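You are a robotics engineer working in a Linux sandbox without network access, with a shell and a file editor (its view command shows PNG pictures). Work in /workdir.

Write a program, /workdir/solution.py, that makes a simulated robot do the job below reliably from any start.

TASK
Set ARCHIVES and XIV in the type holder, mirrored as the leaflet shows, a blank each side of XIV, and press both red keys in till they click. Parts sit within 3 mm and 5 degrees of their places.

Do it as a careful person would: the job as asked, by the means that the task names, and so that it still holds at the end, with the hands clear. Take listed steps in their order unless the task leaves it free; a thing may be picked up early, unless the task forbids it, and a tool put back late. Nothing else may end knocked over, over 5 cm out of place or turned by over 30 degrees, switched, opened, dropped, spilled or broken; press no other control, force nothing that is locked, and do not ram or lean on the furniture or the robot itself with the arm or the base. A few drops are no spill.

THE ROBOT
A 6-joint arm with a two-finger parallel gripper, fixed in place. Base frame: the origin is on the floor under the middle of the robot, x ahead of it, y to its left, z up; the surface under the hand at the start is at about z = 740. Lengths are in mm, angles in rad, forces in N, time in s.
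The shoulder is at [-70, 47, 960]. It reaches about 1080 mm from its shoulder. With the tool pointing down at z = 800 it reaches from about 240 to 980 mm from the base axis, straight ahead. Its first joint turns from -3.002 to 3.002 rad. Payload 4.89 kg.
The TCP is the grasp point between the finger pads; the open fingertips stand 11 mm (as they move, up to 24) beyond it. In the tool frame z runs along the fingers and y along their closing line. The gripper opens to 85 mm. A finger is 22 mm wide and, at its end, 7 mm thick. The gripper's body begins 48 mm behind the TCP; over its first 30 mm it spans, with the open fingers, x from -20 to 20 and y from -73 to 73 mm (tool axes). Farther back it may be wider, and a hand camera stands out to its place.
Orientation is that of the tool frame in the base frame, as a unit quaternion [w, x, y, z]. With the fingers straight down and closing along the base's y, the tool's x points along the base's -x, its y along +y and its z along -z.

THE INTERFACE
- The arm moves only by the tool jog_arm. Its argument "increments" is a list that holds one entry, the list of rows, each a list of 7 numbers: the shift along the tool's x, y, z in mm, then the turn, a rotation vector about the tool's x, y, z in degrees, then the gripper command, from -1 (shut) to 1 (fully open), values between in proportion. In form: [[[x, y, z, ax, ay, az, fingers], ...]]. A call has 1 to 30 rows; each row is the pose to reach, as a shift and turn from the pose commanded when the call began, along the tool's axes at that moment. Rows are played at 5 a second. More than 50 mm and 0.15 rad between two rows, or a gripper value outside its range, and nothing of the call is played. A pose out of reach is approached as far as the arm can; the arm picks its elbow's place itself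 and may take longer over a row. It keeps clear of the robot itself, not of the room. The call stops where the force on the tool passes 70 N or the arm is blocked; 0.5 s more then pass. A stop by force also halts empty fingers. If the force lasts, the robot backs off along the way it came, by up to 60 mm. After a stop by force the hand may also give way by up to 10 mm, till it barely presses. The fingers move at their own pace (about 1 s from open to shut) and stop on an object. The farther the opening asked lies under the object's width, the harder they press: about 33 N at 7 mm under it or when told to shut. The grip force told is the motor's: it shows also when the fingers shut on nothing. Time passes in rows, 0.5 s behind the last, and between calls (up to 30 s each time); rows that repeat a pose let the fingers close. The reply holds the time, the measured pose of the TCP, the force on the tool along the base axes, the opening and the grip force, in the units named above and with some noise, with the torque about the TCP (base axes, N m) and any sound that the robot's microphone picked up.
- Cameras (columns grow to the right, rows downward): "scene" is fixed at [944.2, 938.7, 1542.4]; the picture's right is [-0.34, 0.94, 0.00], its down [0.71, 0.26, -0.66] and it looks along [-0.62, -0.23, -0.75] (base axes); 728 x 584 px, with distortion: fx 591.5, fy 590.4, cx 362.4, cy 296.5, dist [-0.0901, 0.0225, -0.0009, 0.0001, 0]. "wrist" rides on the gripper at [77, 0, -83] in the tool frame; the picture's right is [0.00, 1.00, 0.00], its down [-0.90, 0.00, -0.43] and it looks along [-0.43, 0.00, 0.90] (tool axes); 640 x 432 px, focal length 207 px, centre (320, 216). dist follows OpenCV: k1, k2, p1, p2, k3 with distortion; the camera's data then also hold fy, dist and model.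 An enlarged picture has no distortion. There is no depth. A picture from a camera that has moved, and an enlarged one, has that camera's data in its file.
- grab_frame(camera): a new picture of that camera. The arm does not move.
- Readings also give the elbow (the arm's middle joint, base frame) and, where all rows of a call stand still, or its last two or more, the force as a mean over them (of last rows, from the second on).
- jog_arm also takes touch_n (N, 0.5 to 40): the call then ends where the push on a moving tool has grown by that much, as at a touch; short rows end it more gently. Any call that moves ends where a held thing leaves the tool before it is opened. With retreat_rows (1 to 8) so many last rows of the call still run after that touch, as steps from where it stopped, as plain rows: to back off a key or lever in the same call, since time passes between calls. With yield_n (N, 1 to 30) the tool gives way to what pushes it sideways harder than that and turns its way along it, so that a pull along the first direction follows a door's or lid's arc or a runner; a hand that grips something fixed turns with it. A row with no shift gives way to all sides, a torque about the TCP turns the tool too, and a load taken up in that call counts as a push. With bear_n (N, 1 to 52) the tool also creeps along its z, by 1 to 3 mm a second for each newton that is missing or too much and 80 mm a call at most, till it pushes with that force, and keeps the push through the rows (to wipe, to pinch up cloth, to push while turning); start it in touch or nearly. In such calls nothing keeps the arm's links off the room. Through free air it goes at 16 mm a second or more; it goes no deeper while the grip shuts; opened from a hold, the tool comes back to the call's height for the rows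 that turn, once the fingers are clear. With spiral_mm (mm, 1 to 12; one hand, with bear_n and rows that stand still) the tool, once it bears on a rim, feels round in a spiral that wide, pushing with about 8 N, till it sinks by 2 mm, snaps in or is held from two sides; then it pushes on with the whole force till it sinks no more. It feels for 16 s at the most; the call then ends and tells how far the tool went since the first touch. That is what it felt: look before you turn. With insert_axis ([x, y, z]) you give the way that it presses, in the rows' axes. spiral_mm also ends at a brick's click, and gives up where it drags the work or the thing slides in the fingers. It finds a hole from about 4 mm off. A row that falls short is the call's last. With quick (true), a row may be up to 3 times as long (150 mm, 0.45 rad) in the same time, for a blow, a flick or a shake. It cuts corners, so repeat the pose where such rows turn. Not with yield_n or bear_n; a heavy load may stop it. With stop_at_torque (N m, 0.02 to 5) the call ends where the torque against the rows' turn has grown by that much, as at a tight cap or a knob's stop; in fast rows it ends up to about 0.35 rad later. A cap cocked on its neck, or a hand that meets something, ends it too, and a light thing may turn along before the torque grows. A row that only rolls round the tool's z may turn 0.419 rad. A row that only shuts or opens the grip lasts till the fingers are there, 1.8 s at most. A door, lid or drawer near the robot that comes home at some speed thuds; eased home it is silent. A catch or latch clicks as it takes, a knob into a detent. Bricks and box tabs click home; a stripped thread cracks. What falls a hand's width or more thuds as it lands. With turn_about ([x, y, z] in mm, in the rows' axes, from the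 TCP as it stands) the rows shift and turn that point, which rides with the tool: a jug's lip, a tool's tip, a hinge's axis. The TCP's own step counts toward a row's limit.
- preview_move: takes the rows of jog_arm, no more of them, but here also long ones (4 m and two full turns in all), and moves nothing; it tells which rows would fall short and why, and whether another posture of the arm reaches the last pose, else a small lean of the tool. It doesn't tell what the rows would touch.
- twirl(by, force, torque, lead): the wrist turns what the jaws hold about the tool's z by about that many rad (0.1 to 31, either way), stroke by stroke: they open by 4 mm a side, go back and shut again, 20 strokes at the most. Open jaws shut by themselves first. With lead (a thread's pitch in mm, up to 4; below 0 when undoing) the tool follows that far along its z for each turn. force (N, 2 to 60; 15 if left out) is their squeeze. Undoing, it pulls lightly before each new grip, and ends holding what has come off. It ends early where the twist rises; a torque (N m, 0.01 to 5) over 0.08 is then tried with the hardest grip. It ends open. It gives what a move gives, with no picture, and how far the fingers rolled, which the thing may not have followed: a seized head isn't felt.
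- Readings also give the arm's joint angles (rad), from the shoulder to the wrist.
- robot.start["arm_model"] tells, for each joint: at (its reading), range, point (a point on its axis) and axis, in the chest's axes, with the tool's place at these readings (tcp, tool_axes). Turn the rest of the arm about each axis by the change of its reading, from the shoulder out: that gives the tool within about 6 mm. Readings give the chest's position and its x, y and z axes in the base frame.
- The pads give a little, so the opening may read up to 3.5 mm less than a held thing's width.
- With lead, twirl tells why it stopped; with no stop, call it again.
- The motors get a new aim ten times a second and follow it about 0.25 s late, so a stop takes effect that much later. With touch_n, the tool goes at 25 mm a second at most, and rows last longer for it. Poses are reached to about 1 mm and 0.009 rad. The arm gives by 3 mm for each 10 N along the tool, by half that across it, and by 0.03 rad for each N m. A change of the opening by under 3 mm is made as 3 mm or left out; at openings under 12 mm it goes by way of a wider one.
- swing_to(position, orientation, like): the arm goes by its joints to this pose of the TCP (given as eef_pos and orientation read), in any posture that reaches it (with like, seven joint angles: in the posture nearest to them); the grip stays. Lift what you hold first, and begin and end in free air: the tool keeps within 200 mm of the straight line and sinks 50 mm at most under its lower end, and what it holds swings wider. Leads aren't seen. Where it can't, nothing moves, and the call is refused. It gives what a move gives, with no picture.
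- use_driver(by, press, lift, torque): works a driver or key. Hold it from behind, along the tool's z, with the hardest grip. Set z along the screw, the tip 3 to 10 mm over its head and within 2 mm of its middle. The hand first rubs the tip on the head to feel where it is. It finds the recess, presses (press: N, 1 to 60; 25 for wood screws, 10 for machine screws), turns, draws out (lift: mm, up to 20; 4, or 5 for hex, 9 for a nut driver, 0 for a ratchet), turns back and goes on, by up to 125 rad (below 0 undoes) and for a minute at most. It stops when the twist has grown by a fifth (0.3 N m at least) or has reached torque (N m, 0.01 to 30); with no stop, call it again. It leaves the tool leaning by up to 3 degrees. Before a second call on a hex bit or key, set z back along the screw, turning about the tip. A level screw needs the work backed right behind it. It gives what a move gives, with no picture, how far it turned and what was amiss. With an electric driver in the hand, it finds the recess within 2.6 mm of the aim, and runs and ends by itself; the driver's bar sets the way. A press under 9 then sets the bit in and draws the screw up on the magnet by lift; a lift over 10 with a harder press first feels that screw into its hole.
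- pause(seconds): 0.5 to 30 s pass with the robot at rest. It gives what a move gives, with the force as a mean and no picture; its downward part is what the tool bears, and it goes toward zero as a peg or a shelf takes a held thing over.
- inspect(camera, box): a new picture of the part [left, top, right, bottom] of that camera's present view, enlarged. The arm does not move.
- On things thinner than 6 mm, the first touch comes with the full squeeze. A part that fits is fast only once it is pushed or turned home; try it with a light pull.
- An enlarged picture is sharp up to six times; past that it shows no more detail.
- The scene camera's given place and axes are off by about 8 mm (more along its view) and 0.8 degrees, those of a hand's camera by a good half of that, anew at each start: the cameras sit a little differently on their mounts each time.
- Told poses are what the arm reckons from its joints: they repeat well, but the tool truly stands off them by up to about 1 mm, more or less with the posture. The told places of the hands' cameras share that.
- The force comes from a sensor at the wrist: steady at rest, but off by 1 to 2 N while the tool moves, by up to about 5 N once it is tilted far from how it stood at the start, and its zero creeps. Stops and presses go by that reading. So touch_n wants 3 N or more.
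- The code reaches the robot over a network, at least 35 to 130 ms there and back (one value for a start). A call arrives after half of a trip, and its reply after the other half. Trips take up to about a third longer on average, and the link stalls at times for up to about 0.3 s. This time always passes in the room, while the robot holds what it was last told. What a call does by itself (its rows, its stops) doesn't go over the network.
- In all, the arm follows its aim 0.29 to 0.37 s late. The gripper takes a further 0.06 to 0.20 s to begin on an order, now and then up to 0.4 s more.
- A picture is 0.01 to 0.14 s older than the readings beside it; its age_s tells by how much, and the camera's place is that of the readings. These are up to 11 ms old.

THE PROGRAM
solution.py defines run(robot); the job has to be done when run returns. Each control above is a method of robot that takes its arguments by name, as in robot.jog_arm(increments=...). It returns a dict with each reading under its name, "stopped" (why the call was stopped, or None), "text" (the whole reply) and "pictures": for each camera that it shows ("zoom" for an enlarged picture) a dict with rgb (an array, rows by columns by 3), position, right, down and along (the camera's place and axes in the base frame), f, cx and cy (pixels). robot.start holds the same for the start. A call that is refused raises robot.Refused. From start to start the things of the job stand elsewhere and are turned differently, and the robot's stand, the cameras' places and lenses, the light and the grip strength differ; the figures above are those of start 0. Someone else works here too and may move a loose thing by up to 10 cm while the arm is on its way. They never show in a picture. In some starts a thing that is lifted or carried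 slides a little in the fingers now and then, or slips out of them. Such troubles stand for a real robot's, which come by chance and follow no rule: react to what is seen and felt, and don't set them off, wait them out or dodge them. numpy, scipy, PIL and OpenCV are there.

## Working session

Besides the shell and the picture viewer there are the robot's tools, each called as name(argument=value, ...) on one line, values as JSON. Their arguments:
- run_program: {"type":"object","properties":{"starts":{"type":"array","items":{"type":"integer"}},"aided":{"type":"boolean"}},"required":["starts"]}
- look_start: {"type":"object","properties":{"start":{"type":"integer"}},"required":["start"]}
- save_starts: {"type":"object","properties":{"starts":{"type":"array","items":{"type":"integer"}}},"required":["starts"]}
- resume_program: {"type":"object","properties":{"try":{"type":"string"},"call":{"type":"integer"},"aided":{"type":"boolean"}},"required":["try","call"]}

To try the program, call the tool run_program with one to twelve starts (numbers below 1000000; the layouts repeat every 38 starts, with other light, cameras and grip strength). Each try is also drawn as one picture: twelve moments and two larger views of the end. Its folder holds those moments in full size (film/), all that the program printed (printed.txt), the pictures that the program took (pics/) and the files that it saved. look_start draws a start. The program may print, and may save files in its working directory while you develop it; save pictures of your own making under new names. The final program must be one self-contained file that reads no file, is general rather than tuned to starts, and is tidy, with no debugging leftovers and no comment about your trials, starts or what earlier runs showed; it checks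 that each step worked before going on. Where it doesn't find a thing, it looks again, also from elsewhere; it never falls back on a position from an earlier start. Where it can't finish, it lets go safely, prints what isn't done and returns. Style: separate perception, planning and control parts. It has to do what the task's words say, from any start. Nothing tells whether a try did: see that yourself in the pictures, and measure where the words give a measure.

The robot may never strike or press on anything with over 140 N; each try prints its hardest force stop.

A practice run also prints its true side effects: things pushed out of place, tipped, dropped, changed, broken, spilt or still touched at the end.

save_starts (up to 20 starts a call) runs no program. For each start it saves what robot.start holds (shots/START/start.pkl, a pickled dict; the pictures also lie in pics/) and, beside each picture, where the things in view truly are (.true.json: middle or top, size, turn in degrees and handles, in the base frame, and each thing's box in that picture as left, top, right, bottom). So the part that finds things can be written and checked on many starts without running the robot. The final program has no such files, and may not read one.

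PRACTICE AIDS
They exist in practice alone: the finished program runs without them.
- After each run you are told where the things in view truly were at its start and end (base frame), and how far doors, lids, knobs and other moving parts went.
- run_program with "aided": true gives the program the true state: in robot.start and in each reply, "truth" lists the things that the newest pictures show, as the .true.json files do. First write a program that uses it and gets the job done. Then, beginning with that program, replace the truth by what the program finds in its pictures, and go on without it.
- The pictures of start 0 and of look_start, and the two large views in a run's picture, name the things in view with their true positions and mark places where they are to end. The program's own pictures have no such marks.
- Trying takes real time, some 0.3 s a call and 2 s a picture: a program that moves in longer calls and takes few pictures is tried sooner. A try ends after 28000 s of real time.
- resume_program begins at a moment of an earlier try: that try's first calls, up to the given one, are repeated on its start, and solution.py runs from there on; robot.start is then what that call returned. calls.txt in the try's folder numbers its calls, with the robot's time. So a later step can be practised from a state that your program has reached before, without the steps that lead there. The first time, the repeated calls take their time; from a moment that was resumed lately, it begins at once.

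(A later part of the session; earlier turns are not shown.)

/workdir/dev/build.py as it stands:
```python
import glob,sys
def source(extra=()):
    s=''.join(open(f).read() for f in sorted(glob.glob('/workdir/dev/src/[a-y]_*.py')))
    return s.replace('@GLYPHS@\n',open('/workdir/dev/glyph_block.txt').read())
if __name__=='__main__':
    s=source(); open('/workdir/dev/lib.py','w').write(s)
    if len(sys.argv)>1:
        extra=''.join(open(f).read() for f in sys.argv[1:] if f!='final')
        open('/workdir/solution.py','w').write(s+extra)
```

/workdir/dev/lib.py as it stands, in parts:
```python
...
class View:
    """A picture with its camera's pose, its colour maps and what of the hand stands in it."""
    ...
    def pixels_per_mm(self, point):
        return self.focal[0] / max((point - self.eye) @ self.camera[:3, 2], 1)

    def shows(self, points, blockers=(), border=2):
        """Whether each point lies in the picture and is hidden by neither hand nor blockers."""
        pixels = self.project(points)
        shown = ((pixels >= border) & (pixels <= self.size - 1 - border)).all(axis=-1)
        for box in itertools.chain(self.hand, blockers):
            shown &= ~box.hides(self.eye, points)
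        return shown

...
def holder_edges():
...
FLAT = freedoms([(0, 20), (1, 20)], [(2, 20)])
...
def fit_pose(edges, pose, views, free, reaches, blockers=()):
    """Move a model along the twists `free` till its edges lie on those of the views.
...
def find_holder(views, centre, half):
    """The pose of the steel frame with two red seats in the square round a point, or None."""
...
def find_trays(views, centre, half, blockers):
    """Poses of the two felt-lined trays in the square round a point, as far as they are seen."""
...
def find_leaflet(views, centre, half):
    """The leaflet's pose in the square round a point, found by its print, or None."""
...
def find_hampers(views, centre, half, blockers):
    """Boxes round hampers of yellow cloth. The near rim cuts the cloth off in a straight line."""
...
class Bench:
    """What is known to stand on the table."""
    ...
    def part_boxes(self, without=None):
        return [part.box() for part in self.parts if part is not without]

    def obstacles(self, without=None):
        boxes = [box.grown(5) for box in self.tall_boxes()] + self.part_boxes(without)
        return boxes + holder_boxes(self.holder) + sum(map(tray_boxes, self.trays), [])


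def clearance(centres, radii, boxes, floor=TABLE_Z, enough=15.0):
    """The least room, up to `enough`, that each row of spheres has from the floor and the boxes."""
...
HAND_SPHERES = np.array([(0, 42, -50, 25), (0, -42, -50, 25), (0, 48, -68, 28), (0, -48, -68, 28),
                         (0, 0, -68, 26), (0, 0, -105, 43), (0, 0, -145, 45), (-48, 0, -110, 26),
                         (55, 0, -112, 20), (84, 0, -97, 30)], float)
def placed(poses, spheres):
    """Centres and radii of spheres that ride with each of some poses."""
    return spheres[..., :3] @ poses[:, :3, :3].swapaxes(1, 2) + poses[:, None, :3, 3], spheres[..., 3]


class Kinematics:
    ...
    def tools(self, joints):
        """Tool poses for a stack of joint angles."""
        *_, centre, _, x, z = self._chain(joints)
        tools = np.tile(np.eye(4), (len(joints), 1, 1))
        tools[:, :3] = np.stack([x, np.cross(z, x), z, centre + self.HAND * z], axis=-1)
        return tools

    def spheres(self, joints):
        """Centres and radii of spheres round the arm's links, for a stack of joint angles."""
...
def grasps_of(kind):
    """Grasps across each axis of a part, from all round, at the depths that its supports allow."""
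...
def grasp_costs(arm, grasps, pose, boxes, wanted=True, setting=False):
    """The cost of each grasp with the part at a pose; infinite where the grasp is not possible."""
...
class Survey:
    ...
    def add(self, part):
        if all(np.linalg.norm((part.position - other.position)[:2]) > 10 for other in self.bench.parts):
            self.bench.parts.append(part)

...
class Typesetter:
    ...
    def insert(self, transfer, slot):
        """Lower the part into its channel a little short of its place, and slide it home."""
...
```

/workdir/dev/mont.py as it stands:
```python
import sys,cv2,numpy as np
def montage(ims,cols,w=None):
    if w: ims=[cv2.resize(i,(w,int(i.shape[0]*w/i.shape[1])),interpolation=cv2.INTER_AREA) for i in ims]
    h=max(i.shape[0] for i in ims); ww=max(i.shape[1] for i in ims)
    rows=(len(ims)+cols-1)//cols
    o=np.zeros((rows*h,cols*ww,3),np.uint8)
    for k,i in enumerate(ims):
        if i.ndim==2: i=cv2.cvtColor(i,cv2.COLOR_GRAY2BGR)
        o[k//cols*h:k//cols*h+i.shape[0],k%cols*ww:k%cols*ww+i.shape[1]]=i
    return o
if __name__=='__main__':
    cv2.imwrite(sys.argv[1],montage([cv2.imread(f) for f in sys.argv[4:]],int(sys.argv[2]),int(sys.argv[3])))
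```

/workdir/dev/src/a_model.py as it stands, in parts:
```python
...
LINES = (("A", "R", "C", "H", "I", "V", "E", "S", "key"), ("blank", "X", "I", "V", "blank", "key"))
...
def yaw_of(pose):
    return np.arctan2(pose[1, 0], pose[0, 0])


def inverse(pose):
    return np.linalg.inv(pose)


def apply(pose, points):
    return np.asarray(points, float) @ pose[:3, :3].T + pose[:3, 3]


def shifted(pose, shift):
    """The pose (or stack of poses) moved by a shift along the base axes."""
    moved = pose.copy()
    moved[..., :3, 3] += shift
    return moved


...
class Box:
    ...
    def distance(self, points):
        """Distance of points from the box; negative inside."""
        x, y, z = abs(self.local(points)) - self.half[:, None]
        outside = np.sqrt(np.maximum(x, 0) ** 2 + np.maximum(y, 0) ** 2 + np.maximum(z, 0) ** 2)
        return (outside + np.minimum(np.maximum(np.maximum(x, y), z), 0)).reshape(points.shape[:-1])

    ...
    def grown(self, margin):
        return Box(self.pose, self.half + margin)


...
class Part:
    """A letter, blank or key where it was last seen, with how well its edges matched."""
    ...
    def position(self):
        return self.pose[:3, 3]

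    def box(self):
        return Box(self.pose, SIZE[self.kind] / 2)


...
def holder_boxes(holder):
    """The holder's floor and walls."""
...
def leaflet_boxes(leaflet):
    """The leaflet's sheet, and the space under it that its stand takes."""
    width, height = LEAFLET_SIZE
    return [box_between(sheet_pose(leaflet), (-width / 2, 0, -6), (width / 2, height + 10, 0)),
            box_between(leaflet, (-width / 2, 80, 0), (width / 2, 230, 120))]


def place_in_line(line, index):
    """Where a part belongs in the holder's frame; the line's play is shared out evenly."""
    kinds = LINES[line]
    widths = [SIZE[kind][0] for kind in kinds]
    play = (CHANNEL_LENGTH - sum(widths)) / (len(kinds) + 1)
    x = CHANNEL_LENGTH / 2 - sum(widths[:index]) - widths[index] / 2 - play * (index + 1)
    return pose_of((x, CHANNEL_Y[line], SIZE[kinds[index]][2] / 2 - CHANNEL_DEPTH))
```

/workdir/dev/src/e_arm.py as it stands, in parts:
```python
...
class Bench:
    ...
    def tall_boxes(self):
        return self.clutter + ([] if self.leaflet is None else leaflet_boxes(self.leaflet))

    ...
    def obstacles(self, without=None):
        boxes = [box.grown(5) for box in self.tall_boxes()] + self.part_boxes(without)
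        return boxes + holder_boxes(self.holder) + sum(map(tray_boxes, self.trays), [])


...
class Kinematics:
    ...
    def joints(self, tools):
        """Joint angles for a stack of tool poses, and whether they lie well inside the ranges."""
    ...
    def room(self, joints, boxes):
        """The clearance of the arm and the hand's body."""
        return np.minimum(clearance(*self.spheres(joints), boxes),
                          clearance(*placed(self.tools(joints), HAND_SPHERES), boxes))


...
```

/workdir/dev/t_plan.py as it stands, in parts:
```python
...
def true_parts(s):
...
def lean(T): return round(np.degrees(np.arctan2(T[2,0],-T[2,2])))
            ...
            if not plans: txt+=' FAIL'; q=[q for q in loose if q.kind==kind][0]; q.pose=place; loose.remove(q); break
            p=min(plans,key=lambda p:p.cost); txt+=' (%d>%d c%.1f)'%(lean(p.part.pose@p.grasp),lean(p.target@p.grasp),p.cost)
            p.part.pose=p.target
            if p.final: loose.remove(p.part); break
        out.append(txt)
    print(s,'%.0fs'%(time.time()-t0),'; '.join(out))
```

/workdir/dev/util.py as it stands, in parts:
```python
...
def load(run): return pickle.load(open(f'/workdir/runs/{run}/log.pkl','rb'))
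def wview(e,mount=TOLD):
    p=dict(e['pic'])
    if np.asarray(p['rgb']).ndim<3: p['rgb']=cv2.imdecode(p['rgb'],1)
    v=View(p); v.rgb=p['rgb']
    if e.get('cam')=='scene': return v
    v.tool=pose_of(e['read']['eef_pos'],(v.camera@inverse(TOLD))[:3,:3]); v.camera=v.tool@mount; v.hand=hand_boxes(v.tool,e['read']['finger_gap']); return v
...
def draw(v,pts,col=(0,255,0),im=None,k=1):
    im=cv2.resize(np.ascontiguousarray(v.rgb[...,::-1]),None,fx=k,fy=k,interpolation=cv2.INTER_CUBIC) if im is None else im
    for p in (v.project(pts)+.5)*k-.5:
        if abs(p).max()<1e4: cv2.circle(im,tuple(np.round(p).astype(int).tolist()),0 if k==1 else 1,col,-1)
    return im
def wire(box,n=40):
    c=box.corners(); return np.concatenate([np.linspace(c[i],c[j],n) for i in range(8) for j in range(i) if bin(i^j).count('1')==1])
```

View /workdir/dev/m.png

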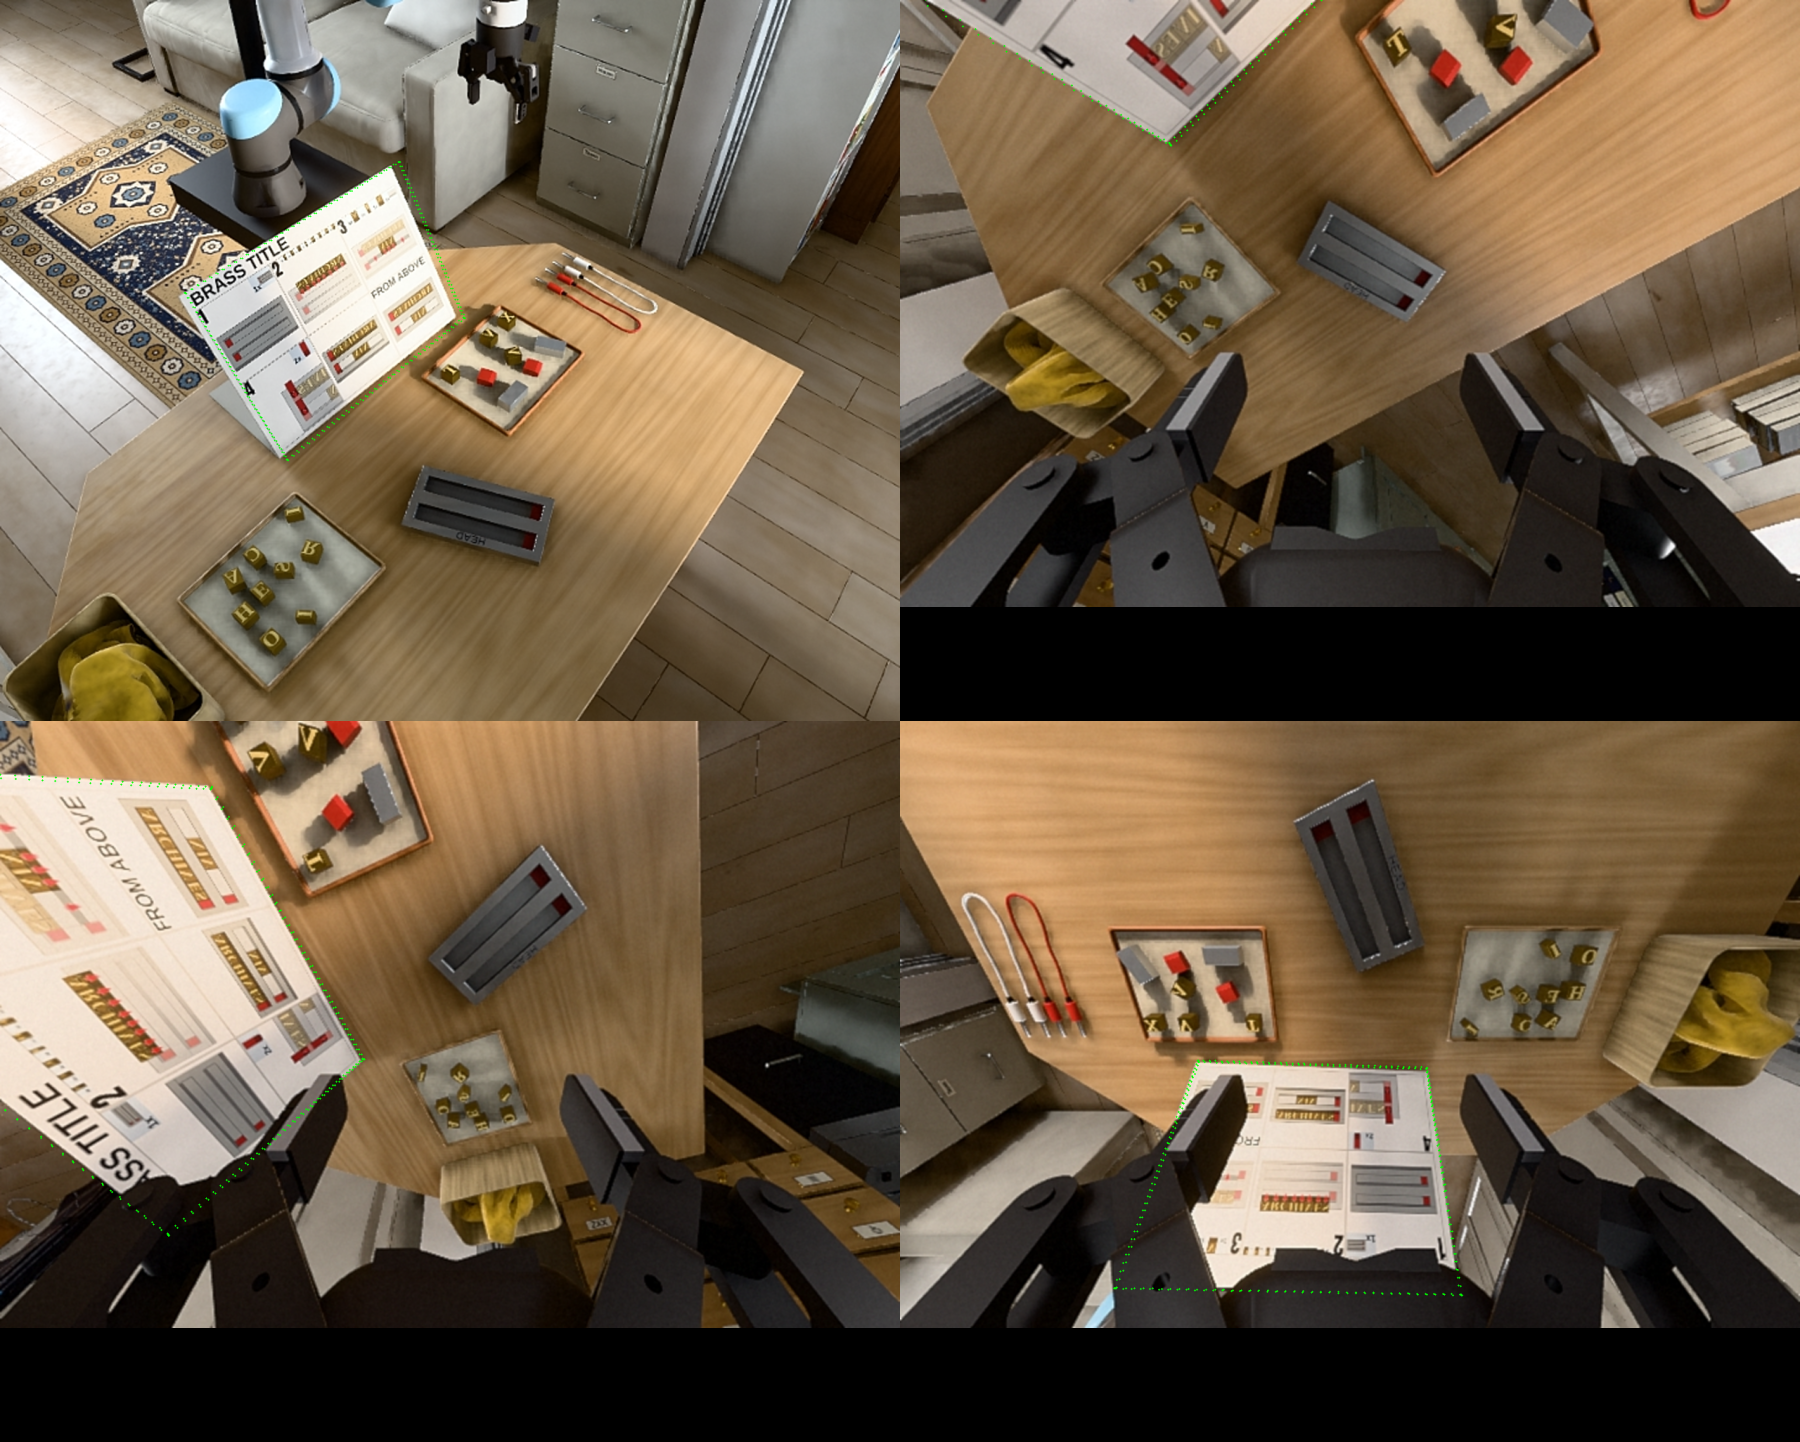

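```bash
cd /workdir/dev && cat > t_all_bench.py <<'EOF'
from util import *
from t_plan import true_parts
B=pickle.load(open('bench.pkl','rb')); out={}
for s in [*range(11),*range(12,19),*range(20,25)]:
    S=pickle.load(open(f'/workdir/shots/{s}/start.pkl','rb')); Ht,P=true_parts(s)
    base=np.add(S["chest position"],S["arm_model"]["point"][0])
    v=View(S['pictures']['scene']); H=find_holder([v],Ht[:3,3],150)
    H=fit_pose(holder_edges(),H,[v],FLAT,(6,4,3))[0]; v.camera=shifted(v.camera,(Ht-H)[:3,3])
    Lf=find_leaflet([v],Ht[:3,3],450)
    Tr=find_trays([v],Ht[:3,3],520,holder_boxes(Ht)+([] if Lf is None else leaflet_boxes(Lf))); Hm=[(b.pose,b.half) for b in find_hampers([v],Ht[:3,3],760,[])]
    note=''
    if s in B:
        note='' if Lf is None else 'wrist-scene %s'%((B[s][1]-Lf)[:2,3]); _,Lf,Tr,Hm=B[s]
    d=Ht[:2,3]-base[:2]; rs=[np.hypot(*(p.position-base)[:2]) for p in P]
    print(s,'base',base.round(),'holder r %.0f rel yaw %.0f'%(np.hypot(*d),(np.degrees(yaw_of(Ht)-np.arctan2(d[1],d[0]))+180)%360-180),'parts r %.0f..%.0f'%(min(rs),max(rs)),'leaflet',None if Lf is None else (apply(inverse(Lf),Ht[:3,3])[:2].round(),apply(inverse(Lf),base)[:2].round()),len(Tr),len(Hm),note)
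    out[s]=(Ht,Lf,Tr,Hm,base)
pickle.dump(out,open('bench_all.pkl','wb'))
EOF
time python3 t_all_bench.py
```

```text
0 base [ 60.   0. 960.] holder r 835 rel yaw 36 parts r 575..921 leaflet (array([  26., -276.]), array([399., 470.])) 2 0 
1 base [ 60.   0. 960.] holder r 825 rel yaw -137 parts r 575..890 leaflet (array([ -70., -295.]), array([169., 494.])) 2 2 wrist-scene [-4.17  0.55]
2 base [ 60.   0. 960.] holder r 865 rel yaw -154 parts r 635..866 leaflet (array([   8., -309.]), array([239., 526.])) 2 2 
3 base [ 60.   0. 960.] holder r 796 rel yaw -0 parts r 683..941 leaflet (array([ -51., -166.]), array([127., 610.])) 2 2 
4 base [ 60.  -0. 960.] holder r 850 rel yaw -67 parts r 677..1032 leaflet (array([   3., -233.]), array([281., 570.])) 2 2 wrist-scene [-2.8  -6.45]
5 base [ 60.  -0. 960.] holder r 841 rel yaw 161 parts r 587..942 leaflet (array([  36., -298.]), array([438., 441.])) 2 2 
6 base [ 60.  -0. 960.] holder r 821 rel yaw 31 parts r 623..935 leaflet (array([ 105., -228.]), array([291., 572.])) 2 2 
7 base [ 60.   0. 960.] holder r 775 rel yaw -144 parts r 573..912 leaflet (array([ -61., -204.]), array([288., 488.])) 2 2 
8 base [ 60.   0. 960.] holder r 820 rel yaw -90 parts r 675..912 leaflet (array([ 134., -169.]), array([287., 637.])) 2 2 
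9 base [ 60.  -0. 960.] holder r 828 rel yaw 36 parts r 583..833 leaflet (array([  43., -279.]), array([264., 519.])) 2 4 
10 base [ 60.   0. 960.] holder r 836 rel yaw -79 parts r 627..934 leaflet (array([  -7., -213.]), array([284., 572.])) 2 2 
12 base [ 60.   0. 960.] holder r 779 rel yaw -49 parts r 584..882 leaflet (array([ -74., -230.]), array([218., 493.])) 2 2 wrist-scene [-0.87 -6.34]
13 base [ 60.   0. 960.] holder r 811 rel yaw -139 parts r 565..877 leaflet (array([  79., -264.]), array([337., 505.])) 2 4 
14 base [ 60.   0. 960.] holder r 817 rel yaw 57 parts r 578..874 leaflet (array([  69., -293.]), array([397., 456.])) 2 4 
15 base [ 60.  -0. 960.] holder r 774 rel yaw 38 parts r 627..914 leaflet (array([   9., -197.]), array([352., 496.])) 2 2 
16 base [ 60.   0. 960.] holder r 750 rel yaw -46 parts r 588..907 leaflet (array([ -75., -199.]), array([278., 463.])) 2 2 wrist-scene [-257.28 -635.52]
17 base [ 60.   0. 960.] holder r 858 rel yaw -121 parts r 625..926 leaflet (array([  67., -256.]), array([285., 574.])) 2 2 
18 base [ 60.   0. 960.] holder r 809 rel yaw -179 parts r 563..843 leaflet (array([ -66., -288.]), array([258., 454.])) 2 2 wrist-scene [ -5.98 -17.39]
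20 base [ 60.  -0. 960.] holder r 767 rel yaw -127 parts r 621..936 leaflet (array([  94., -210.]), array([321., 523.])) 2 2 
21 base [ 60.  -0. 960.] holder r 761 rel yaw 38 parts r 583..919 leaflet (array([ -10., -210.]), array([256., 503.])) 2 2 
22 base [ 60.  -0. 960.] holder r 902 rel yaw -130 parts r 683..937 leaflet (array([  12., -277.]), array([324., 569.])) 2 2 wrist-scene [5.64 1.66]
23 base [ 60.  -0. 960.] holder r 734 rel yaw -162 parts r 540..843 leaflet (array([  16., -269.]), array([180., 446.])) 2 2 wrist-scene [-8.63 -4.99]
24 base [ 60.   0. 960.] holder r 770 rel yaw -142 parts r 530..791 leaflet (array([ -17., -290.]), array([215., 444.])) 2 2 wrist-scene [8.14 3.2 ]
real	1m32.520s
user	1m20.554s
sys	0m10.658s
```

```bash
cd /workdir/dev && sed -i 's/box.grown(5)/box.grown(2)/' src/e_arm.py && python3 build.py && python3 - <<'EOF'
s=open('t_plan.py').read()
s=s.replace("B=pickle.load(open('bench.pkl','rb'))","B=pickle.load(open('bench_all.pkl','rb'))").replace("_,Lf,Tr,Hm=B[s]","_,Lf,Tr,Hm,_=B[s]")
s=s.replace("txt+=' (%d>%d c%.1f)'%(lean(p.part.pose@p.grasp),lean(p.target@p.grasp),p.cost)","room=lambda T: arm.room(arm.joints(T[None])[0],bench.tall_boxes())[0]; r=min(room(p.part.pose@p.grasp),room(p.target@p.grasp)); txt+=' (%d>%d%s)'%(lean(p.part.pose@p.grasp),lean(p.target@p.grasp),' r%.0f'%r if r<12 else '')")
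s=s.replace("out.append(txt)","out.append(txt.replace(' (0>0)',''))")
open('t_plan.py','w').write(s)
EOF
export OMP_NUM_THREADS=1 OPENBLAS_NUM_THREADS=1; (python3 t_plan.py 0 1 2 3 4 5 6 7 8 9 10 > /tmp/a.txt &  python3 t_plan.py 12 13 14 15 16 17 18 20 21 22 23 24 > /tmp/b.txt; wait); cat /tmp/a.txt /tmp/b.txt
```

```text
0 56s A (0>0 r3); R (-10>-10); C (10>10); H (-10>-10 r10); I; V; E (0>0 r2); S; blank; X; I; V; blank; key (-35>55); key (-35>55)
1 92s A; R; C; H; I; V; E; S (-10>-10); blank; X; I; V; blank; key (-35>55) (-10>-10); key (-35>55)
2 25s A (-20>-20); R (10>10); C; H (-35>-35); I; V (-10>-10); E (-10>-10); S (-10>-10 r6); blank; X; I (-20>-20); V; blank; key (-20>-20); key (-35>55) (10>10)
3 69s A; R (-20>-20); C; H (-10>-10); I; V; E; S; blank; X; I; V; blank; key (-35>55); key (-35>55)
4 16s A (20>20 r4) (10>10); R (-20>-20 r6); C (0>0 r10); H (35>35 r9); I; V; E; S; blank; X; I FAIL; V; blank; key (-35>55); key (55>-35)
5 13s A; R (-10>-10); C; H FAIL; I; V; E (-20>-20 r9); S; blank; X; I (0>0 r5); V; blank; key (-35>55) (-10>-10); key (-35>55) (-10>-10)
6 16s A (10>10); R (-10>-10); C; H FAIL; I; V; E (0>0 r9); S; blank; X; I; V; blank; key (-35>55); key (55>-35)
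7 63s A FAIL; R (35>35); C (-20>-20 r7); H FAIL; I; V; E (10>10 r5); S; blank; X; I FAIL; V (10>10); blank; key (-35>55); key (-35>55)
8 38s A (0>0 r3); R (-10>-10); C (0>0 r8); H (10>10 r5); I; V; E (10>10); S; blank; X; I; V; blank; key; key (55>-35)
9 78s A (10>10); R; C (10>10); H; I; V; E; S; blank; X; I; V; blank; key (-35>55); key (-35>55)
10 15s A FAIL; R (10>10); C; H; I (-10>-10); V; E; S; blank; X; I FAIL; V; blank; key (-35>55); key (-35>55 r2)
12 95s A; R; C; H; I; V; E; S; blank; X; I; V; blank; key (55>-35); key (55>-35)
13 24s A FAIL; R (-10>-10); C (-10>-10); H FAIL; I; V; E (-35>-35); S; blank; X; I (-10>-10); V; blank; key (-35>55); key (-35>55)
14 6s A (-10>-10); R; C (10>10 r6); H; I; V; E (0>0 r8); S; blank; X; I; V; blank; key; key (55>-35)
15 68s A (0>0 r3); R; C; H (-10>-10 r6); I (-10>-10); V; E (-10>-10); S; blank; X; I FAIL; V; blank; key (-35>55 r3); key (-35>55)
16 47s A; R; C (-10>-10); H; I; V; E; S; blank; X; I; V; blank; key (55>-35); key (55>-35)
17 16s A (0>0 r8); R (-10>-10); C; H; I; V; E; S (-10>-10 r3) (10>10); blank; X; I; V; blank; key (-35>55) (10>10); key (-35>55)
18 13s A; R; C; H; I; V; E; S; blank; X; I (-35>55); V; blank; key (-10>-10); key (-35>55) (-10>-10)
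20 22s A (-10>-10); R; C; H (-20>-20); I (10>10); V; E; S; blank; X; I FAIL; V; blank; key (-35>55); key (-35>55 r10)
21 83s A (-10>-10); R (-20>-20 r4); C (-10>-10 r6); H FAIL; I; V; E; S; blank; X; I FAIL; V; blank; key (-35>55); key (-35>55)
22 26s A (10>10); R (-10>-10 r5); C (-10>-10 r11); H (20>20 r4) (-10>-10); I (10>10); V (-20>-20); E (-10>-10) (-20>-20); S FAIL; blank; X; I (10>10 r5); V; blank (10>10); key FAIL; key (-35>55) (-20>-20)
23 21s A; R; C; H; I; V; E; S; blank; X; I; V; blank; key (-35>55); key (-35>55)
24 20s A; R; C; H; I; V; E; S; blank; X; I; V; blank; key (-35>55); key (-35>55)
```

```bash
cd /workdir/dev && cat > t_why.py <<'EOF'
from t_plan import *
def why(s,pose,kind,bench,part=None,setting=False):
    g=grasps_of(kind); allb=bench.obstacles(part)
    lf=[b.grown(2) for b in leaflet_boxes(bench.leaflet)]; hm=[b.grown(2) for b in bench.clutter]; pb=bench.part_boxes(part); rest=holder_boxes(bench.holder)+sum(map(tray_boxes,bench.trays),[])
    n=lambda b: int(np.isfinite(grasp_costs(arm,g,pose,b,setting=setting)).sum())
    print(s,kind,pose[:3,3].round(),'r',np.hypot(*(pose[:2,3]-[60,0])).round(),'yaw rel',round((np.degrees(yaw_of(pose)-np.arctan2(pose[1,3],pose[0,3]-60))+180)%360-180),
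      'free',n(rest),'leaf',n(rest+lf),'hamper',n(rest+hm),'parts',n(rest+pb),'leaf+hamper',n(rest+lf+hm),'all',n(allb),'hamper dist %.0f'%min([999]+[b.distance(pose[:3,3]) for b in bench.clutter]),
      [(q.kind,round(float(np.linalg.norm(q.position-pose[:3,3])))) for q in bench.parts if q is not part and np.linalg.norm(q.position-pose[:3,3])<48])
for s,what in ((4,'I'),(5,'H'),(6,'H'),(7,'A'),(7,'H'),(7,'I'),(10,'A'),(10,'I'),(13,'A'),(13,'H'),(15,'I'),(20,'I'),(21,'H'),(21,'I'),(22,7),(22,8)):
    H,P=true_parts(s); _,Lf,Tr,Hm,_=B[s]; bench=Bench(H,Lf,Tr,[Box(*b) for b in Hm],P)
    if isinstance(what,str):
        q=max([p for p in P if p.kind==what],key=lambda p:p.position[0]); why(s,q.pose,what,bench,q)
    else: why(s,H@place_in_line(0,what),LINES[0][what],bench,setting=True)
EOF
python3 t_why.py
python3 - <<'EOF'
import sys; sys.path.insert(0,'/workdir/dev')
from t_plan import *
ims=[]
for s in (4,5,6,7,10,13,15,20,21):
    S=pickle.load(open(f'/workdir/shots/{s}/start.pkl','rb')); v=View(S['pictures']['scene']); v.rgb=S['pictures']['scene']['rgb']; H,Lf,Tr,Hm,_=B[s]
    Hs=find_holder([v],H[:3,3],150); v.camera=shifted(v.camera,(H-Hs)[:3,3])
    im=draw(v,np.concatenate([wire(Box(*b),60) for b in Hm]+[wire(leaflet_boxes(Lf)[0],60)])); cv2.putText(im,str(s),(10,30),0,1,(0,0,255),2); ims.append(im)
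cv2.imwrite('/workdir/dev/m.png',montage(ims,3,600))
EOF
```

```text
4 I [724. 790. 752.] r 1032.0 yaw rel -52 free 13 leaf 6 hamper 0 parts 13 leaf+hamper 0 all 0 hamper dist 36 []
5 H [748. 596. 756.] r 910.0 yaw rel -103 free 368 leaf 101 hamper 46 parts 368 leaf+hamper 0 all 0 hamper dist 24 []
6 H [698. 684. 756.] r 935.0 yaw rel 118 free 477 leaf 0 hamper 373 parts 466 leaf+hamper 0 all 0 hamper dist 64 []
7 A [720. 575. 756.] r 875.0 yaw rel 139 free 871 leaf 628 hamper 0 parts 868 leaf+hamper 0 all 0 hamper dist -15 []
7 H [720. 630. 756.] r 912.0 yaw rel 136 free 753 leaf 565 hamper 0 parts 746 leaf+hamper 0 all 0 hamper dist -16 []
7 I [655. 630. 756.] r 867.0 yaw rel 133 free 870 leaf 604 hamper 0 parts 823 leaf+hamper 0 all 0 hamper dist 12 []
10 A [720. 625. 756.] r 909.0 yaw rel 137 free 753 leaf 230 hamper 0 parts 750 leaf+hamper 0 all 0 hamper dist -0 []
10 I [704. 676. 756.] r 934.0 yaw rel -19 free 353 leaf 173 hamper 0 parts 334 leaf+hamper 0 all 0 hamper dist 2 []
13 A [670. 575. 756.] r 838.0 yaw rel 137 free 1037 leaf 544 hamper 0 parts 988 leaf+hamper 0 all 0 hamper dist -9 [('E', 44)]
13 H [670. 630. 756.] r 877.0 yaw rel 134 free 891 leaf 575 hamper 0 parts 828 leaf+hamper 0 all 0 hamper dist -16 []
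15 I [708. 621. 756.] r 898.0 yaw rel 132 free 464 leaf 147 hamper 166 parts 464 leaf+hamper 0 all 0 hamper dist 65 [('A', 38)]
20 I [993.  78. 756.] r 936.0 yaw rel -49 free 428 leaf 130 hamper 0 parts 220 leaf+hamper 0 all 0 hamper dist 11 [('H', 39)]
21 H [916.   4. 756.] r 856.0 yaw rel -68 free 1103 leaf 888 hamper 0 parts 807 leaf+hamper 0 all 0 hamper dist -12 [('C', 47)]
21 I [979.  -6. 756.] r 919.0 yaw rel -144 free 478 leaf 287 hamper 0 parts 450 leaf+hamper 0 all 0 hamper dist -16 []
22 S [876. 514. 760.] r 964.0 yaw rel -132 free 126 leaf 94 hamper 126 parts 126 leaf+hamper 94 all 94 hamper dist 487 []
22 key [878. 529. 762.] r 975.0 yaw rel -133 free 76 leaf 44 hamper 76 parts 76 leaf+hamper 44 all 44 hamper dist 498 []
```

View /workdir/dev/m.png

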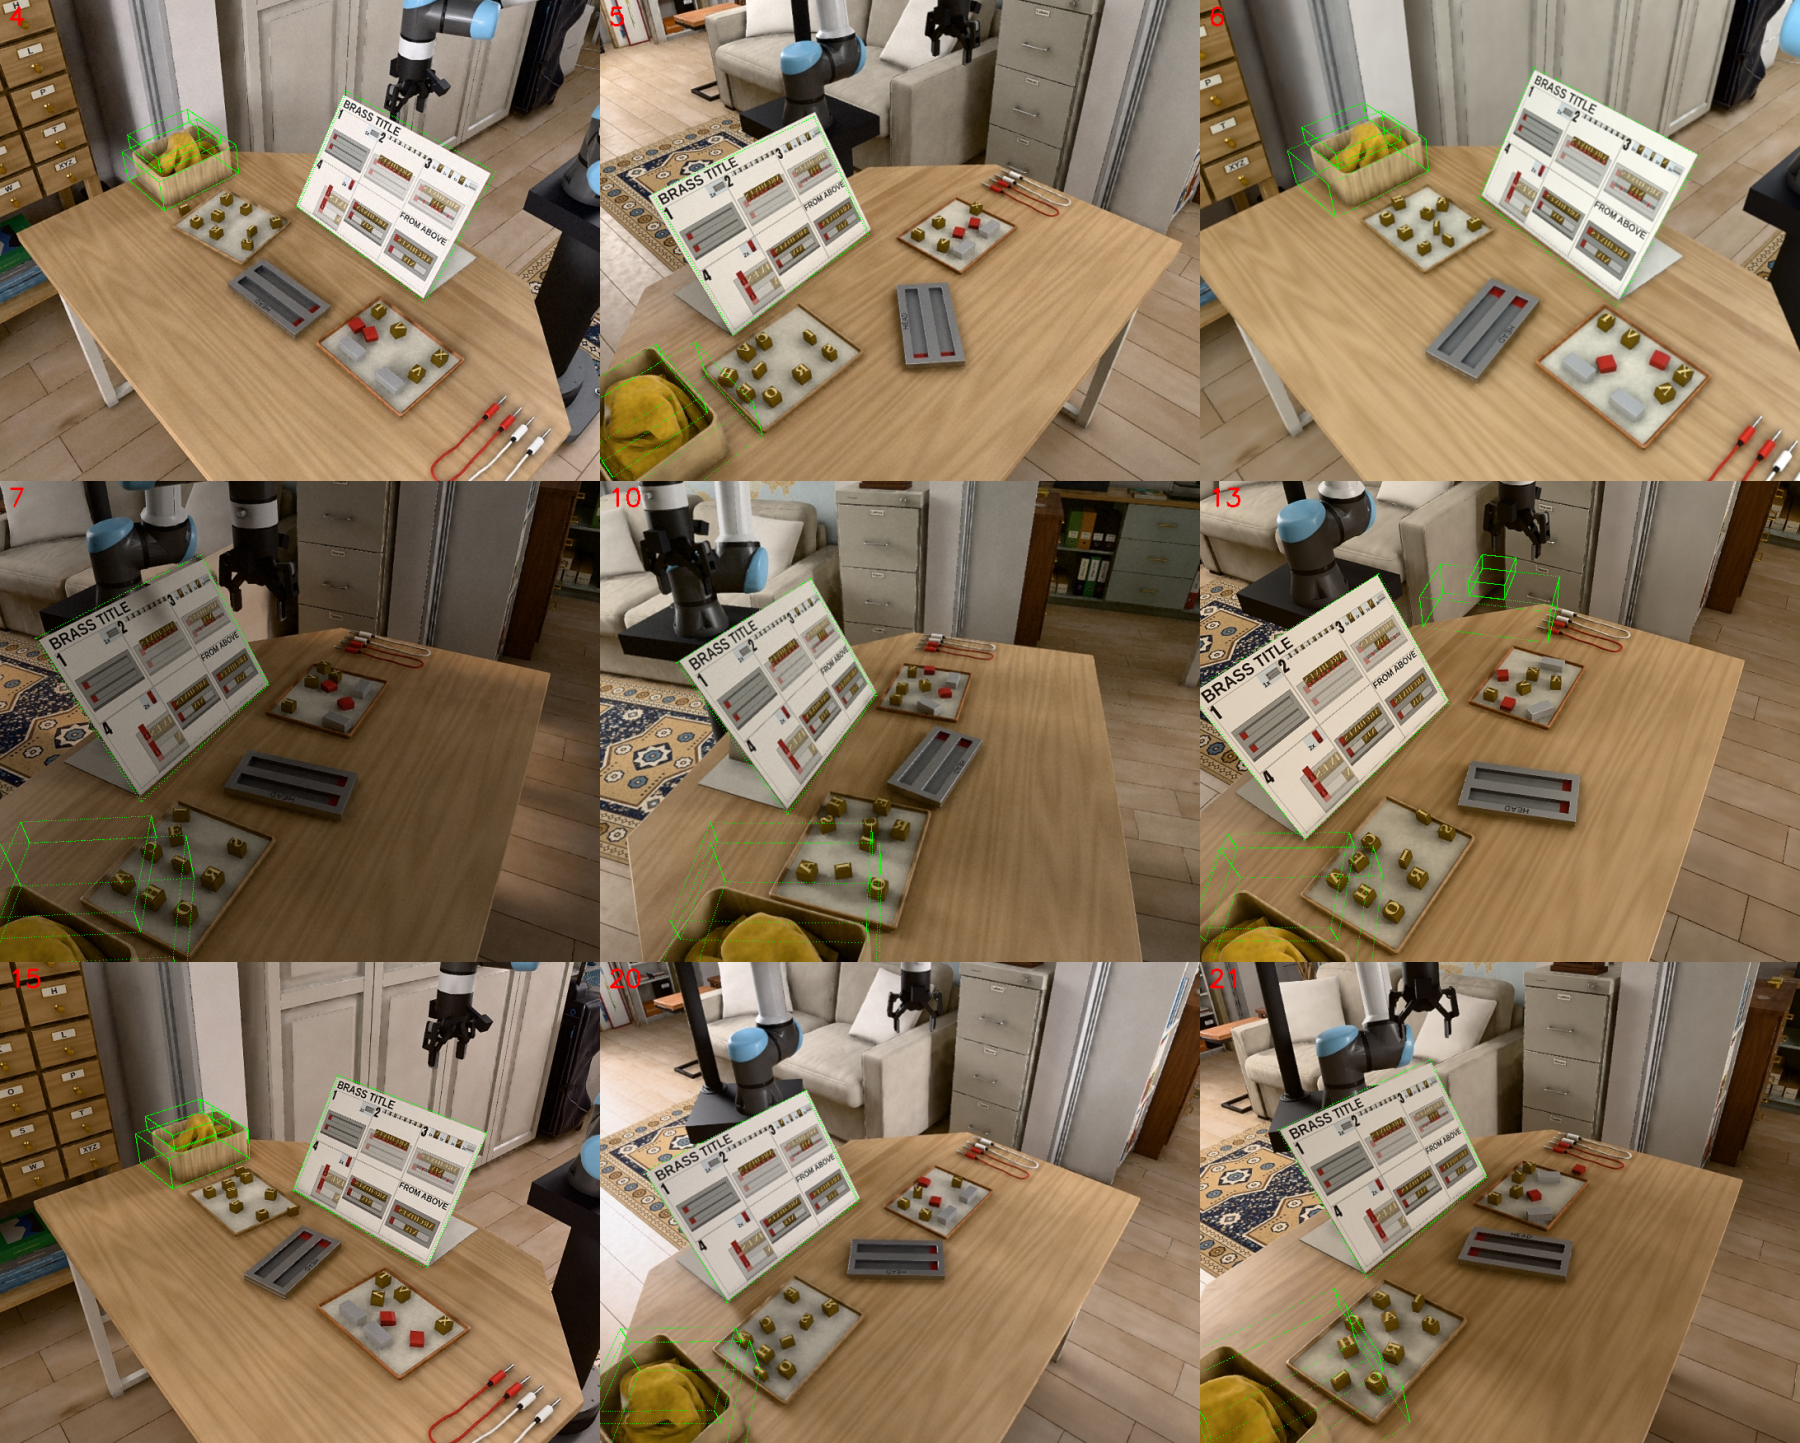

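```bash
cd /workdir/dev && cat > t_why2.py <<'EOF'
from t_plan import *
def why(s,pose,kind,bench,part=None):
    g=grasps_of(kind); tools=pose@g.tools; lf=leaflet_boxes(bench.leaflet); seen={}
    print(s,kind,pose[:3,3].round(),'r',np.hypot(*(pose[:2,3]-[60,0])).round(),'yaw rel',round(np.degrees(yaw_of(pose)-np.arctan2(pose[1,3],pose[0,3]-60))))
    fine=np.isfinite(grasp_costs(arm,g,pose,[]))
    c,r=placed(tools,g.fingers); fing=clearance(c,r[0],bench.part_boxes(part)+holder_boxes(bench.holder)+sum(map(tray_boxes,bench.trays),[]))
    for i in sorted(np.flatnonzero(fine),key=lambda i:(fing[i]<0,g.costs[i])):
        T=tools[i]; key=tuple(T[:3,:3].round(2).ravel())
        if key in seen: continue
        seen[key]=1; q,ok=arm.joints(T[None]); c,r=arm.spheres(q); d=np.array([b.distance(c[0])-r for b in lf]); k=np.unravel_index(d.argmin(),d.shape)
        print('  w%.0f lean %d'%(g.widths[i],lean(T)),q[0],'arm %.0f box %d sph %d'%(d.min(),*k),'hand %.0f'%clearance(*placed(T[None],HAND_SPHERES),bench.clutter)[0],'fing %.1f cost %.1f'%(fing[i],g.costs[i]))
for s,what in ((4,'I'),(6,'H'),(15,'I'),(22,7),(22,8)):
    H,P=true_parts(s); _,Lf,Tr,Hm,_=B[s]; bench=Bench(H,Lf,Tr,[Box(*b) for b in Hm],P)
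    if isinstance(what,str): q=max([p for p in P if p.kind==what],key=lambda p:p.position[0]); why(s,q.pose,what,bench,q)
    else:
        bench.parts=[Part(LINES[0][i],H@place_in_line(0,i)) for i in range(what)]; why(s,H@place_in_line(0,what),LINES[0][what],bench)
M=pickle.load(open('mounts.pkl','rb')); ims=[]
for s in (4,12,18,1):
    D=load(f'011_start{s}'); m,H,Lf,Tr,Hm=M[s]; V=[wview(e,m) for e in D['log'] if e['tag']in('over','cal','tray')]; box=Box(*Hm[0])
    V=sorted(V,key=lambda v:-v.shows(wire(box)).mean()*min(v.pixels_per_mm(box.pose[:3,3]),1.0))
    for v in V[:3]: ims.append(draw(v,wire(box,60)))
cv2.imwrite('m.png',montage(ims,3,640))
EOF
python3 t_why2.py
```

```text
4 I [724. 790. 752.] r 1032.0 yaw rel -52
  w12 lean 45 [0.59 1.45 0.42 2.4  0.96 2.37] arm -1 box 0 sph 10 hand -33 fing 0.6 cost 2.4
  w12 lean 55 [0.56 1.47 0.5  2.65 0.83 2.44] arm 6 box 0 sph 10 hand -35 fing 0.6 cost 2.6
6 H [698. 684. 756.] r 935.0 yaw rel 118
  w25 lean 10 [0.65 1.26 0.54 1.94 1.46 2.49] arm -13 box 0 sph 28 hand -2 fing 1.0 cost 0.3
  w25 lean -10 [ 0.65  1.26  0.54  1.94  1.46 -0.66] arm -13 box 0 sph 28 hand -2 fing 1.0 cost 0.3
  w25 lean 20 [0.61 1.15 0.82 2.24 1.35 2.48] arm -31 box 0 sph 30 hand 1 fing 1.0 cost 0.4
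  w25 lean -20 [ 0.61  1.15  0.82  2.24  1.35 -0.67] arm -31 box 0 sph 30 hand 1 fing 1.0 cost 0.4
  w25 lean -20 [0.76 1.29 0.53 2.   1.87 0.99] arm -12 box 0 sph 24 hand 15 fing 1.5 cost 0.5
  w25 lean 20 [ 0.76  1.29  0.53  2.    1.87 -2.15] arm -12 box 0 sph 24 hand 15 fing 1.5 cost 0.5
  w25 lean 35 [0.56 1.11 1.06 2.64 1.17 2.49] arm -16 box 0 sph 41 hand 3 fing 0.2 cost 0.5
  w25 lean -35 [ 0.56  1.11  1.06  2.64  1.17 -0.65] arm -16 box 0 sph 41 hand 3 fing 0.2 cost 0.5
  w25 lean -35 [0.82 1.27 0.68 2.27 2.1  0.99] arm -17 box 0 sph 23 hand 15 fing 1.5 cost 0.6
  w25 lean 35 [ 0.82  1.27  0.68  2.27  2.1  -2.15] arm -17 box 0 sph 23 hand 15 fing 1.5 cost 0.6
  w25 lean 45 [ 0.86  1.3   0.73  2.44  2.26 -2.17] arm -30 box 0 sph 22 hand 15 fing 0.7 cost 0.6
  w25 lean 45 [0.53 1.12 1.15 2.89 1.05 2.53] arm -38 box 0 sph 44 hand 6 fing 1.0 cost 0.8
  w25 lean 55 [0.5  1.18 1.19 3.15 0.94 2.6 ] arm -60 box 1 sph 44 hand 9 fing 0.6 cost 0.8
  w25 lean 55 [ 0.88  1.36  0.71  2.6   2.41 -2.24] arm -40 box 0 sph 22 hand 15 fing 1.1 cost 0.8
15 I [708. 621. 756.] r 898.0 yaw rel 132
  w12 lean 0 [0.61 1.25 0.52 1.77 1.57 2.25] arm -4 box 0 sph 29 hand -5 fing 1.0 cost 0.5
  w12 lean 0 [ 0.61  1.25  0.52  1.77  1.57 -0.89] arm -4 box 0 sph 29 hand -5 fing 1.0 cost 0.5
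  w12 lean 10 [0.57 1.14 0.78 2.02 1.43 2.22] arm 11 box 0 sph 30 hand -3 fing 1.0 cost 0.6
  w12 lean -10 [ 0.57  1.14  0.78  2.02  1.43 -0.92] arm 11 box 0 sph 30 hand -3 fing 1.0 cost 0.6
  w12 lean 20 [0.53 1.07 0.96 2.24 1.28 2.2 ] arm 20 box 0 sph 44 hand -3 fing 1.0 cost 0.7
  w12 lean -20 [ 0.53  1.07  0.96  2.24  1.28 -0.94] arm 20 box 0 sph 44 hand -3 fing 1.0 cost 0.7
  w12 lean 35 [0.46 1.05 1.15 2.54 1.05 2.2 ] arm -18 box 0 sph 44 hand -4 fing 0.2 cost 0.9
  w12 lean -35 [ 0.46  1.05  1.15  2.54  1.05 -0.94] arm -18 box 0 sph 44 hand -4 fing 0.2 cost 0.9
  w25 lean 0 [0.61 1.25 0.52 1.77 1.57 0.68] arm -4 box 0 sph 29 hand 15 fing 1.0 cost 0.9
  w25 lean 0 [ 0.61  1.25  0.52  1.77  1.57 -2.46] arm -4 box 0 sph 29 hand -15 fing 1.0 cost 0.9
  w25 lean -10 [0.65 1.15 0.76 2.04 1.69 0.71] arm -12 box 0 sph 30 hand 15 fing 1.0 cost 1.1
  w25 lean 10 [ 0.65  1.15  0.76  2.04  1.69 -2.43] arm -12 box 0 sph 30 hand 11 fing 1.0 cost 1.1
  w12 lean 45 [0.42 1.07 1.22 2.74 0.9  2.22] arm 4 box 1 sph 44 hand -3 fing 1.0 cost 1.2
  w25 lean -20 [0.68 1.1  0.92 2.28 1.81 0.72] arm -19 box 0 sph 30 hand 15 fing 1.0 cost 1.3
  w25 lean 20 [ 0.68  1.1   0.92  2.28  1.81 -2.42] arm -19 box 0 sph 30 hand 15 fing 1.0 cost 1.3
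  w12 lean 55 [0.39 1.12 1.26 2.94 0.74 2.28] arm -24 box 1 sph 44 hand -1 fing 0.6 cost 1.4
  w25 lean -35 [0.73 1.1  1.06 2.62 2.   0.7 ] arm -31 box 0 sph 28 hand 15 fing 1.0 cost 1.7
  w25 lean 35 [ 0.73  1.1   1.06  2.62  2.   -2.44] arm -31 box 0 sph 28 hand 15 fing 1.0 cost 1.7
  w25 lean 45 [ 0.77  1.14  1.11  2.84  2.12 -2.48] arm -41 box 0 sph 26 hand 15 fing 1.0 cost 1.9
  w25 lean 55 [ 0.79  1.21  1.1   3.06  2.24 -2.55] arm -42 box 0 sph 29 hand 15 fing 1.0 cost 2.0
22 S [876. 514. 760.] r 964.0 yaw rel -132
  w16 lean -20 [0.48 1.32 0.48 2.08 1.78 0.62] arm 1 box 0 sph 14 hand 15 fing -7.3 cost 0.3
  w16 lean 20 [ 0.48  1.32  0.48  2.08  1.78 -2.52] arm 1 box 0 sph 14 hand 15 fing -7.3 cost 0.3
  w16 lean 55 [ 0.57  1.34  0.83  2.98  2.16 -2.65] arm -14 box 0 sph 18 hand 15 fing -9.8 cost 0.3
  w16 lean -35 [0.52 1.25 0.75 2.5  1.95 0.6 ] arm 18 box 0 sph 20 hand 15 fing -9.8 cost 0.3
  w16 lean 35 [ 0.52  1.25  0.75  2.5   1.95 -2.54] arm 18 box 0 sph 20 hand 15 fing -9.8 cost 0.3
  w16 lean 45 [ 0.55  1.28  0.83  2.74  2.06 -2.58] arm 6 box 0 sph 19 hand 15 fing -10.1 cost 0.3
  w25 lean -20 [ 0.34  1.33  0.43  1.94  1.27 -1.03] arm -7 box 0 sph 11 hand 15 fing -8.5 cost 0.6
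  w25 lean 20 [0.34 1.33 0.43 1.94 1.27 2.11] arm -7 box 0 sph 11 hand 15 fing -8.5 cost 0.6
  w25 lean -35 [ 0.28  1.24  0.72  2.27  1.03 -1.03] arm 0 box 0 sph 22 hand 15 fing -8.5 cost 0.7
  w25 lean 35 [0.28 1.24 0.72 2.27 1.03 2.11] arm 0 box 0 sph 22 hand 15 fing -8.5 cost 0.7
  w25 lean 45 [0.24 1.24 0.83 2.45 0.87 2.13] arm -20 box 0 sph 23 hand 15 fing -8.5 cost 0.8
  w25 lean 55 [0.21 1.28 0.87 2.64 0.71 2.18] arm -39 box 0 sph 23 hand 15 fing -8.5 cost 1.0
22 key [878. 529. 762.] r 975.0 yaw rel -133
  w25 lean -35 [ 0.3   1.28  0.62  2.21  1.04 -1.01] arm -2 box 0 sph 21 hand 15 fing 0.6 cost 2.1
  w25 lean 35 [0.3  1.28 0.62 2.21 1.04 2.13] arm -2 box 0 sph 21 hand 15 fing 0.6 cost 2.1
  w15 lean -35 [0.54 1.3  0.66 2.44 1.95 0.61] arm 8 box 0 sph 19 hand 15 fing -6.9 cost 0.4
  w15 lean 35 [ 0.54  1.3   0.66  2.44  1.95 -2.53] arm 8 box 0 sph 19 hand 15 fing -6.9 cost 0.4
  w15 lean 45 [ 0.56  1.31  0.74  2.69  2.07 -2.57] arm 0 box 0 sph 19 hand 15 fing -6.3 cost 0.4
  w15 lean 55 [ 0.59  1.37  0.76  2.92  2.17 -2.64] arm -19 box 0 sph 18 hand 15 fing -6.3 cost 0.5
  w25 lean 45 [0.26 1.28 0.76 2.43 0.87 2.15] arm -21 box 0 sph 22 hand 15 fing -8.5 cost 0.6
  w25 lean 55 [0.23 1.31 0.81 2.63 0.72 2.21] arm -40 box 0 sph 23 hand 15 fing -8.5 cost 0.7
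  w15 lean -20 [0.5  1.35 0.39 2.02 1.79 0.64] arm -12 box 0 sph 14 hand 15 fing -6.3 cost 1.1
  w15 lean 20 [ 0.5   1.35  0.39  2.02  1.79 -2.5 ] arm -12 box 0 sph 14 hand 15 fing -6.3 cost 1.1
  w25 lean -20 [ 0.35  1.35  0.38  1.92  1.27 -1.02] arm -14 box 0 sph 11 hand 15 fing -8.5 cost 2.3
  w25 lean 20 [0.35 1.35 0.38 1.92 1.27 2.12] arm -14 box 0 sph 11 hand 15 fing -8.5 cost 2.3
```

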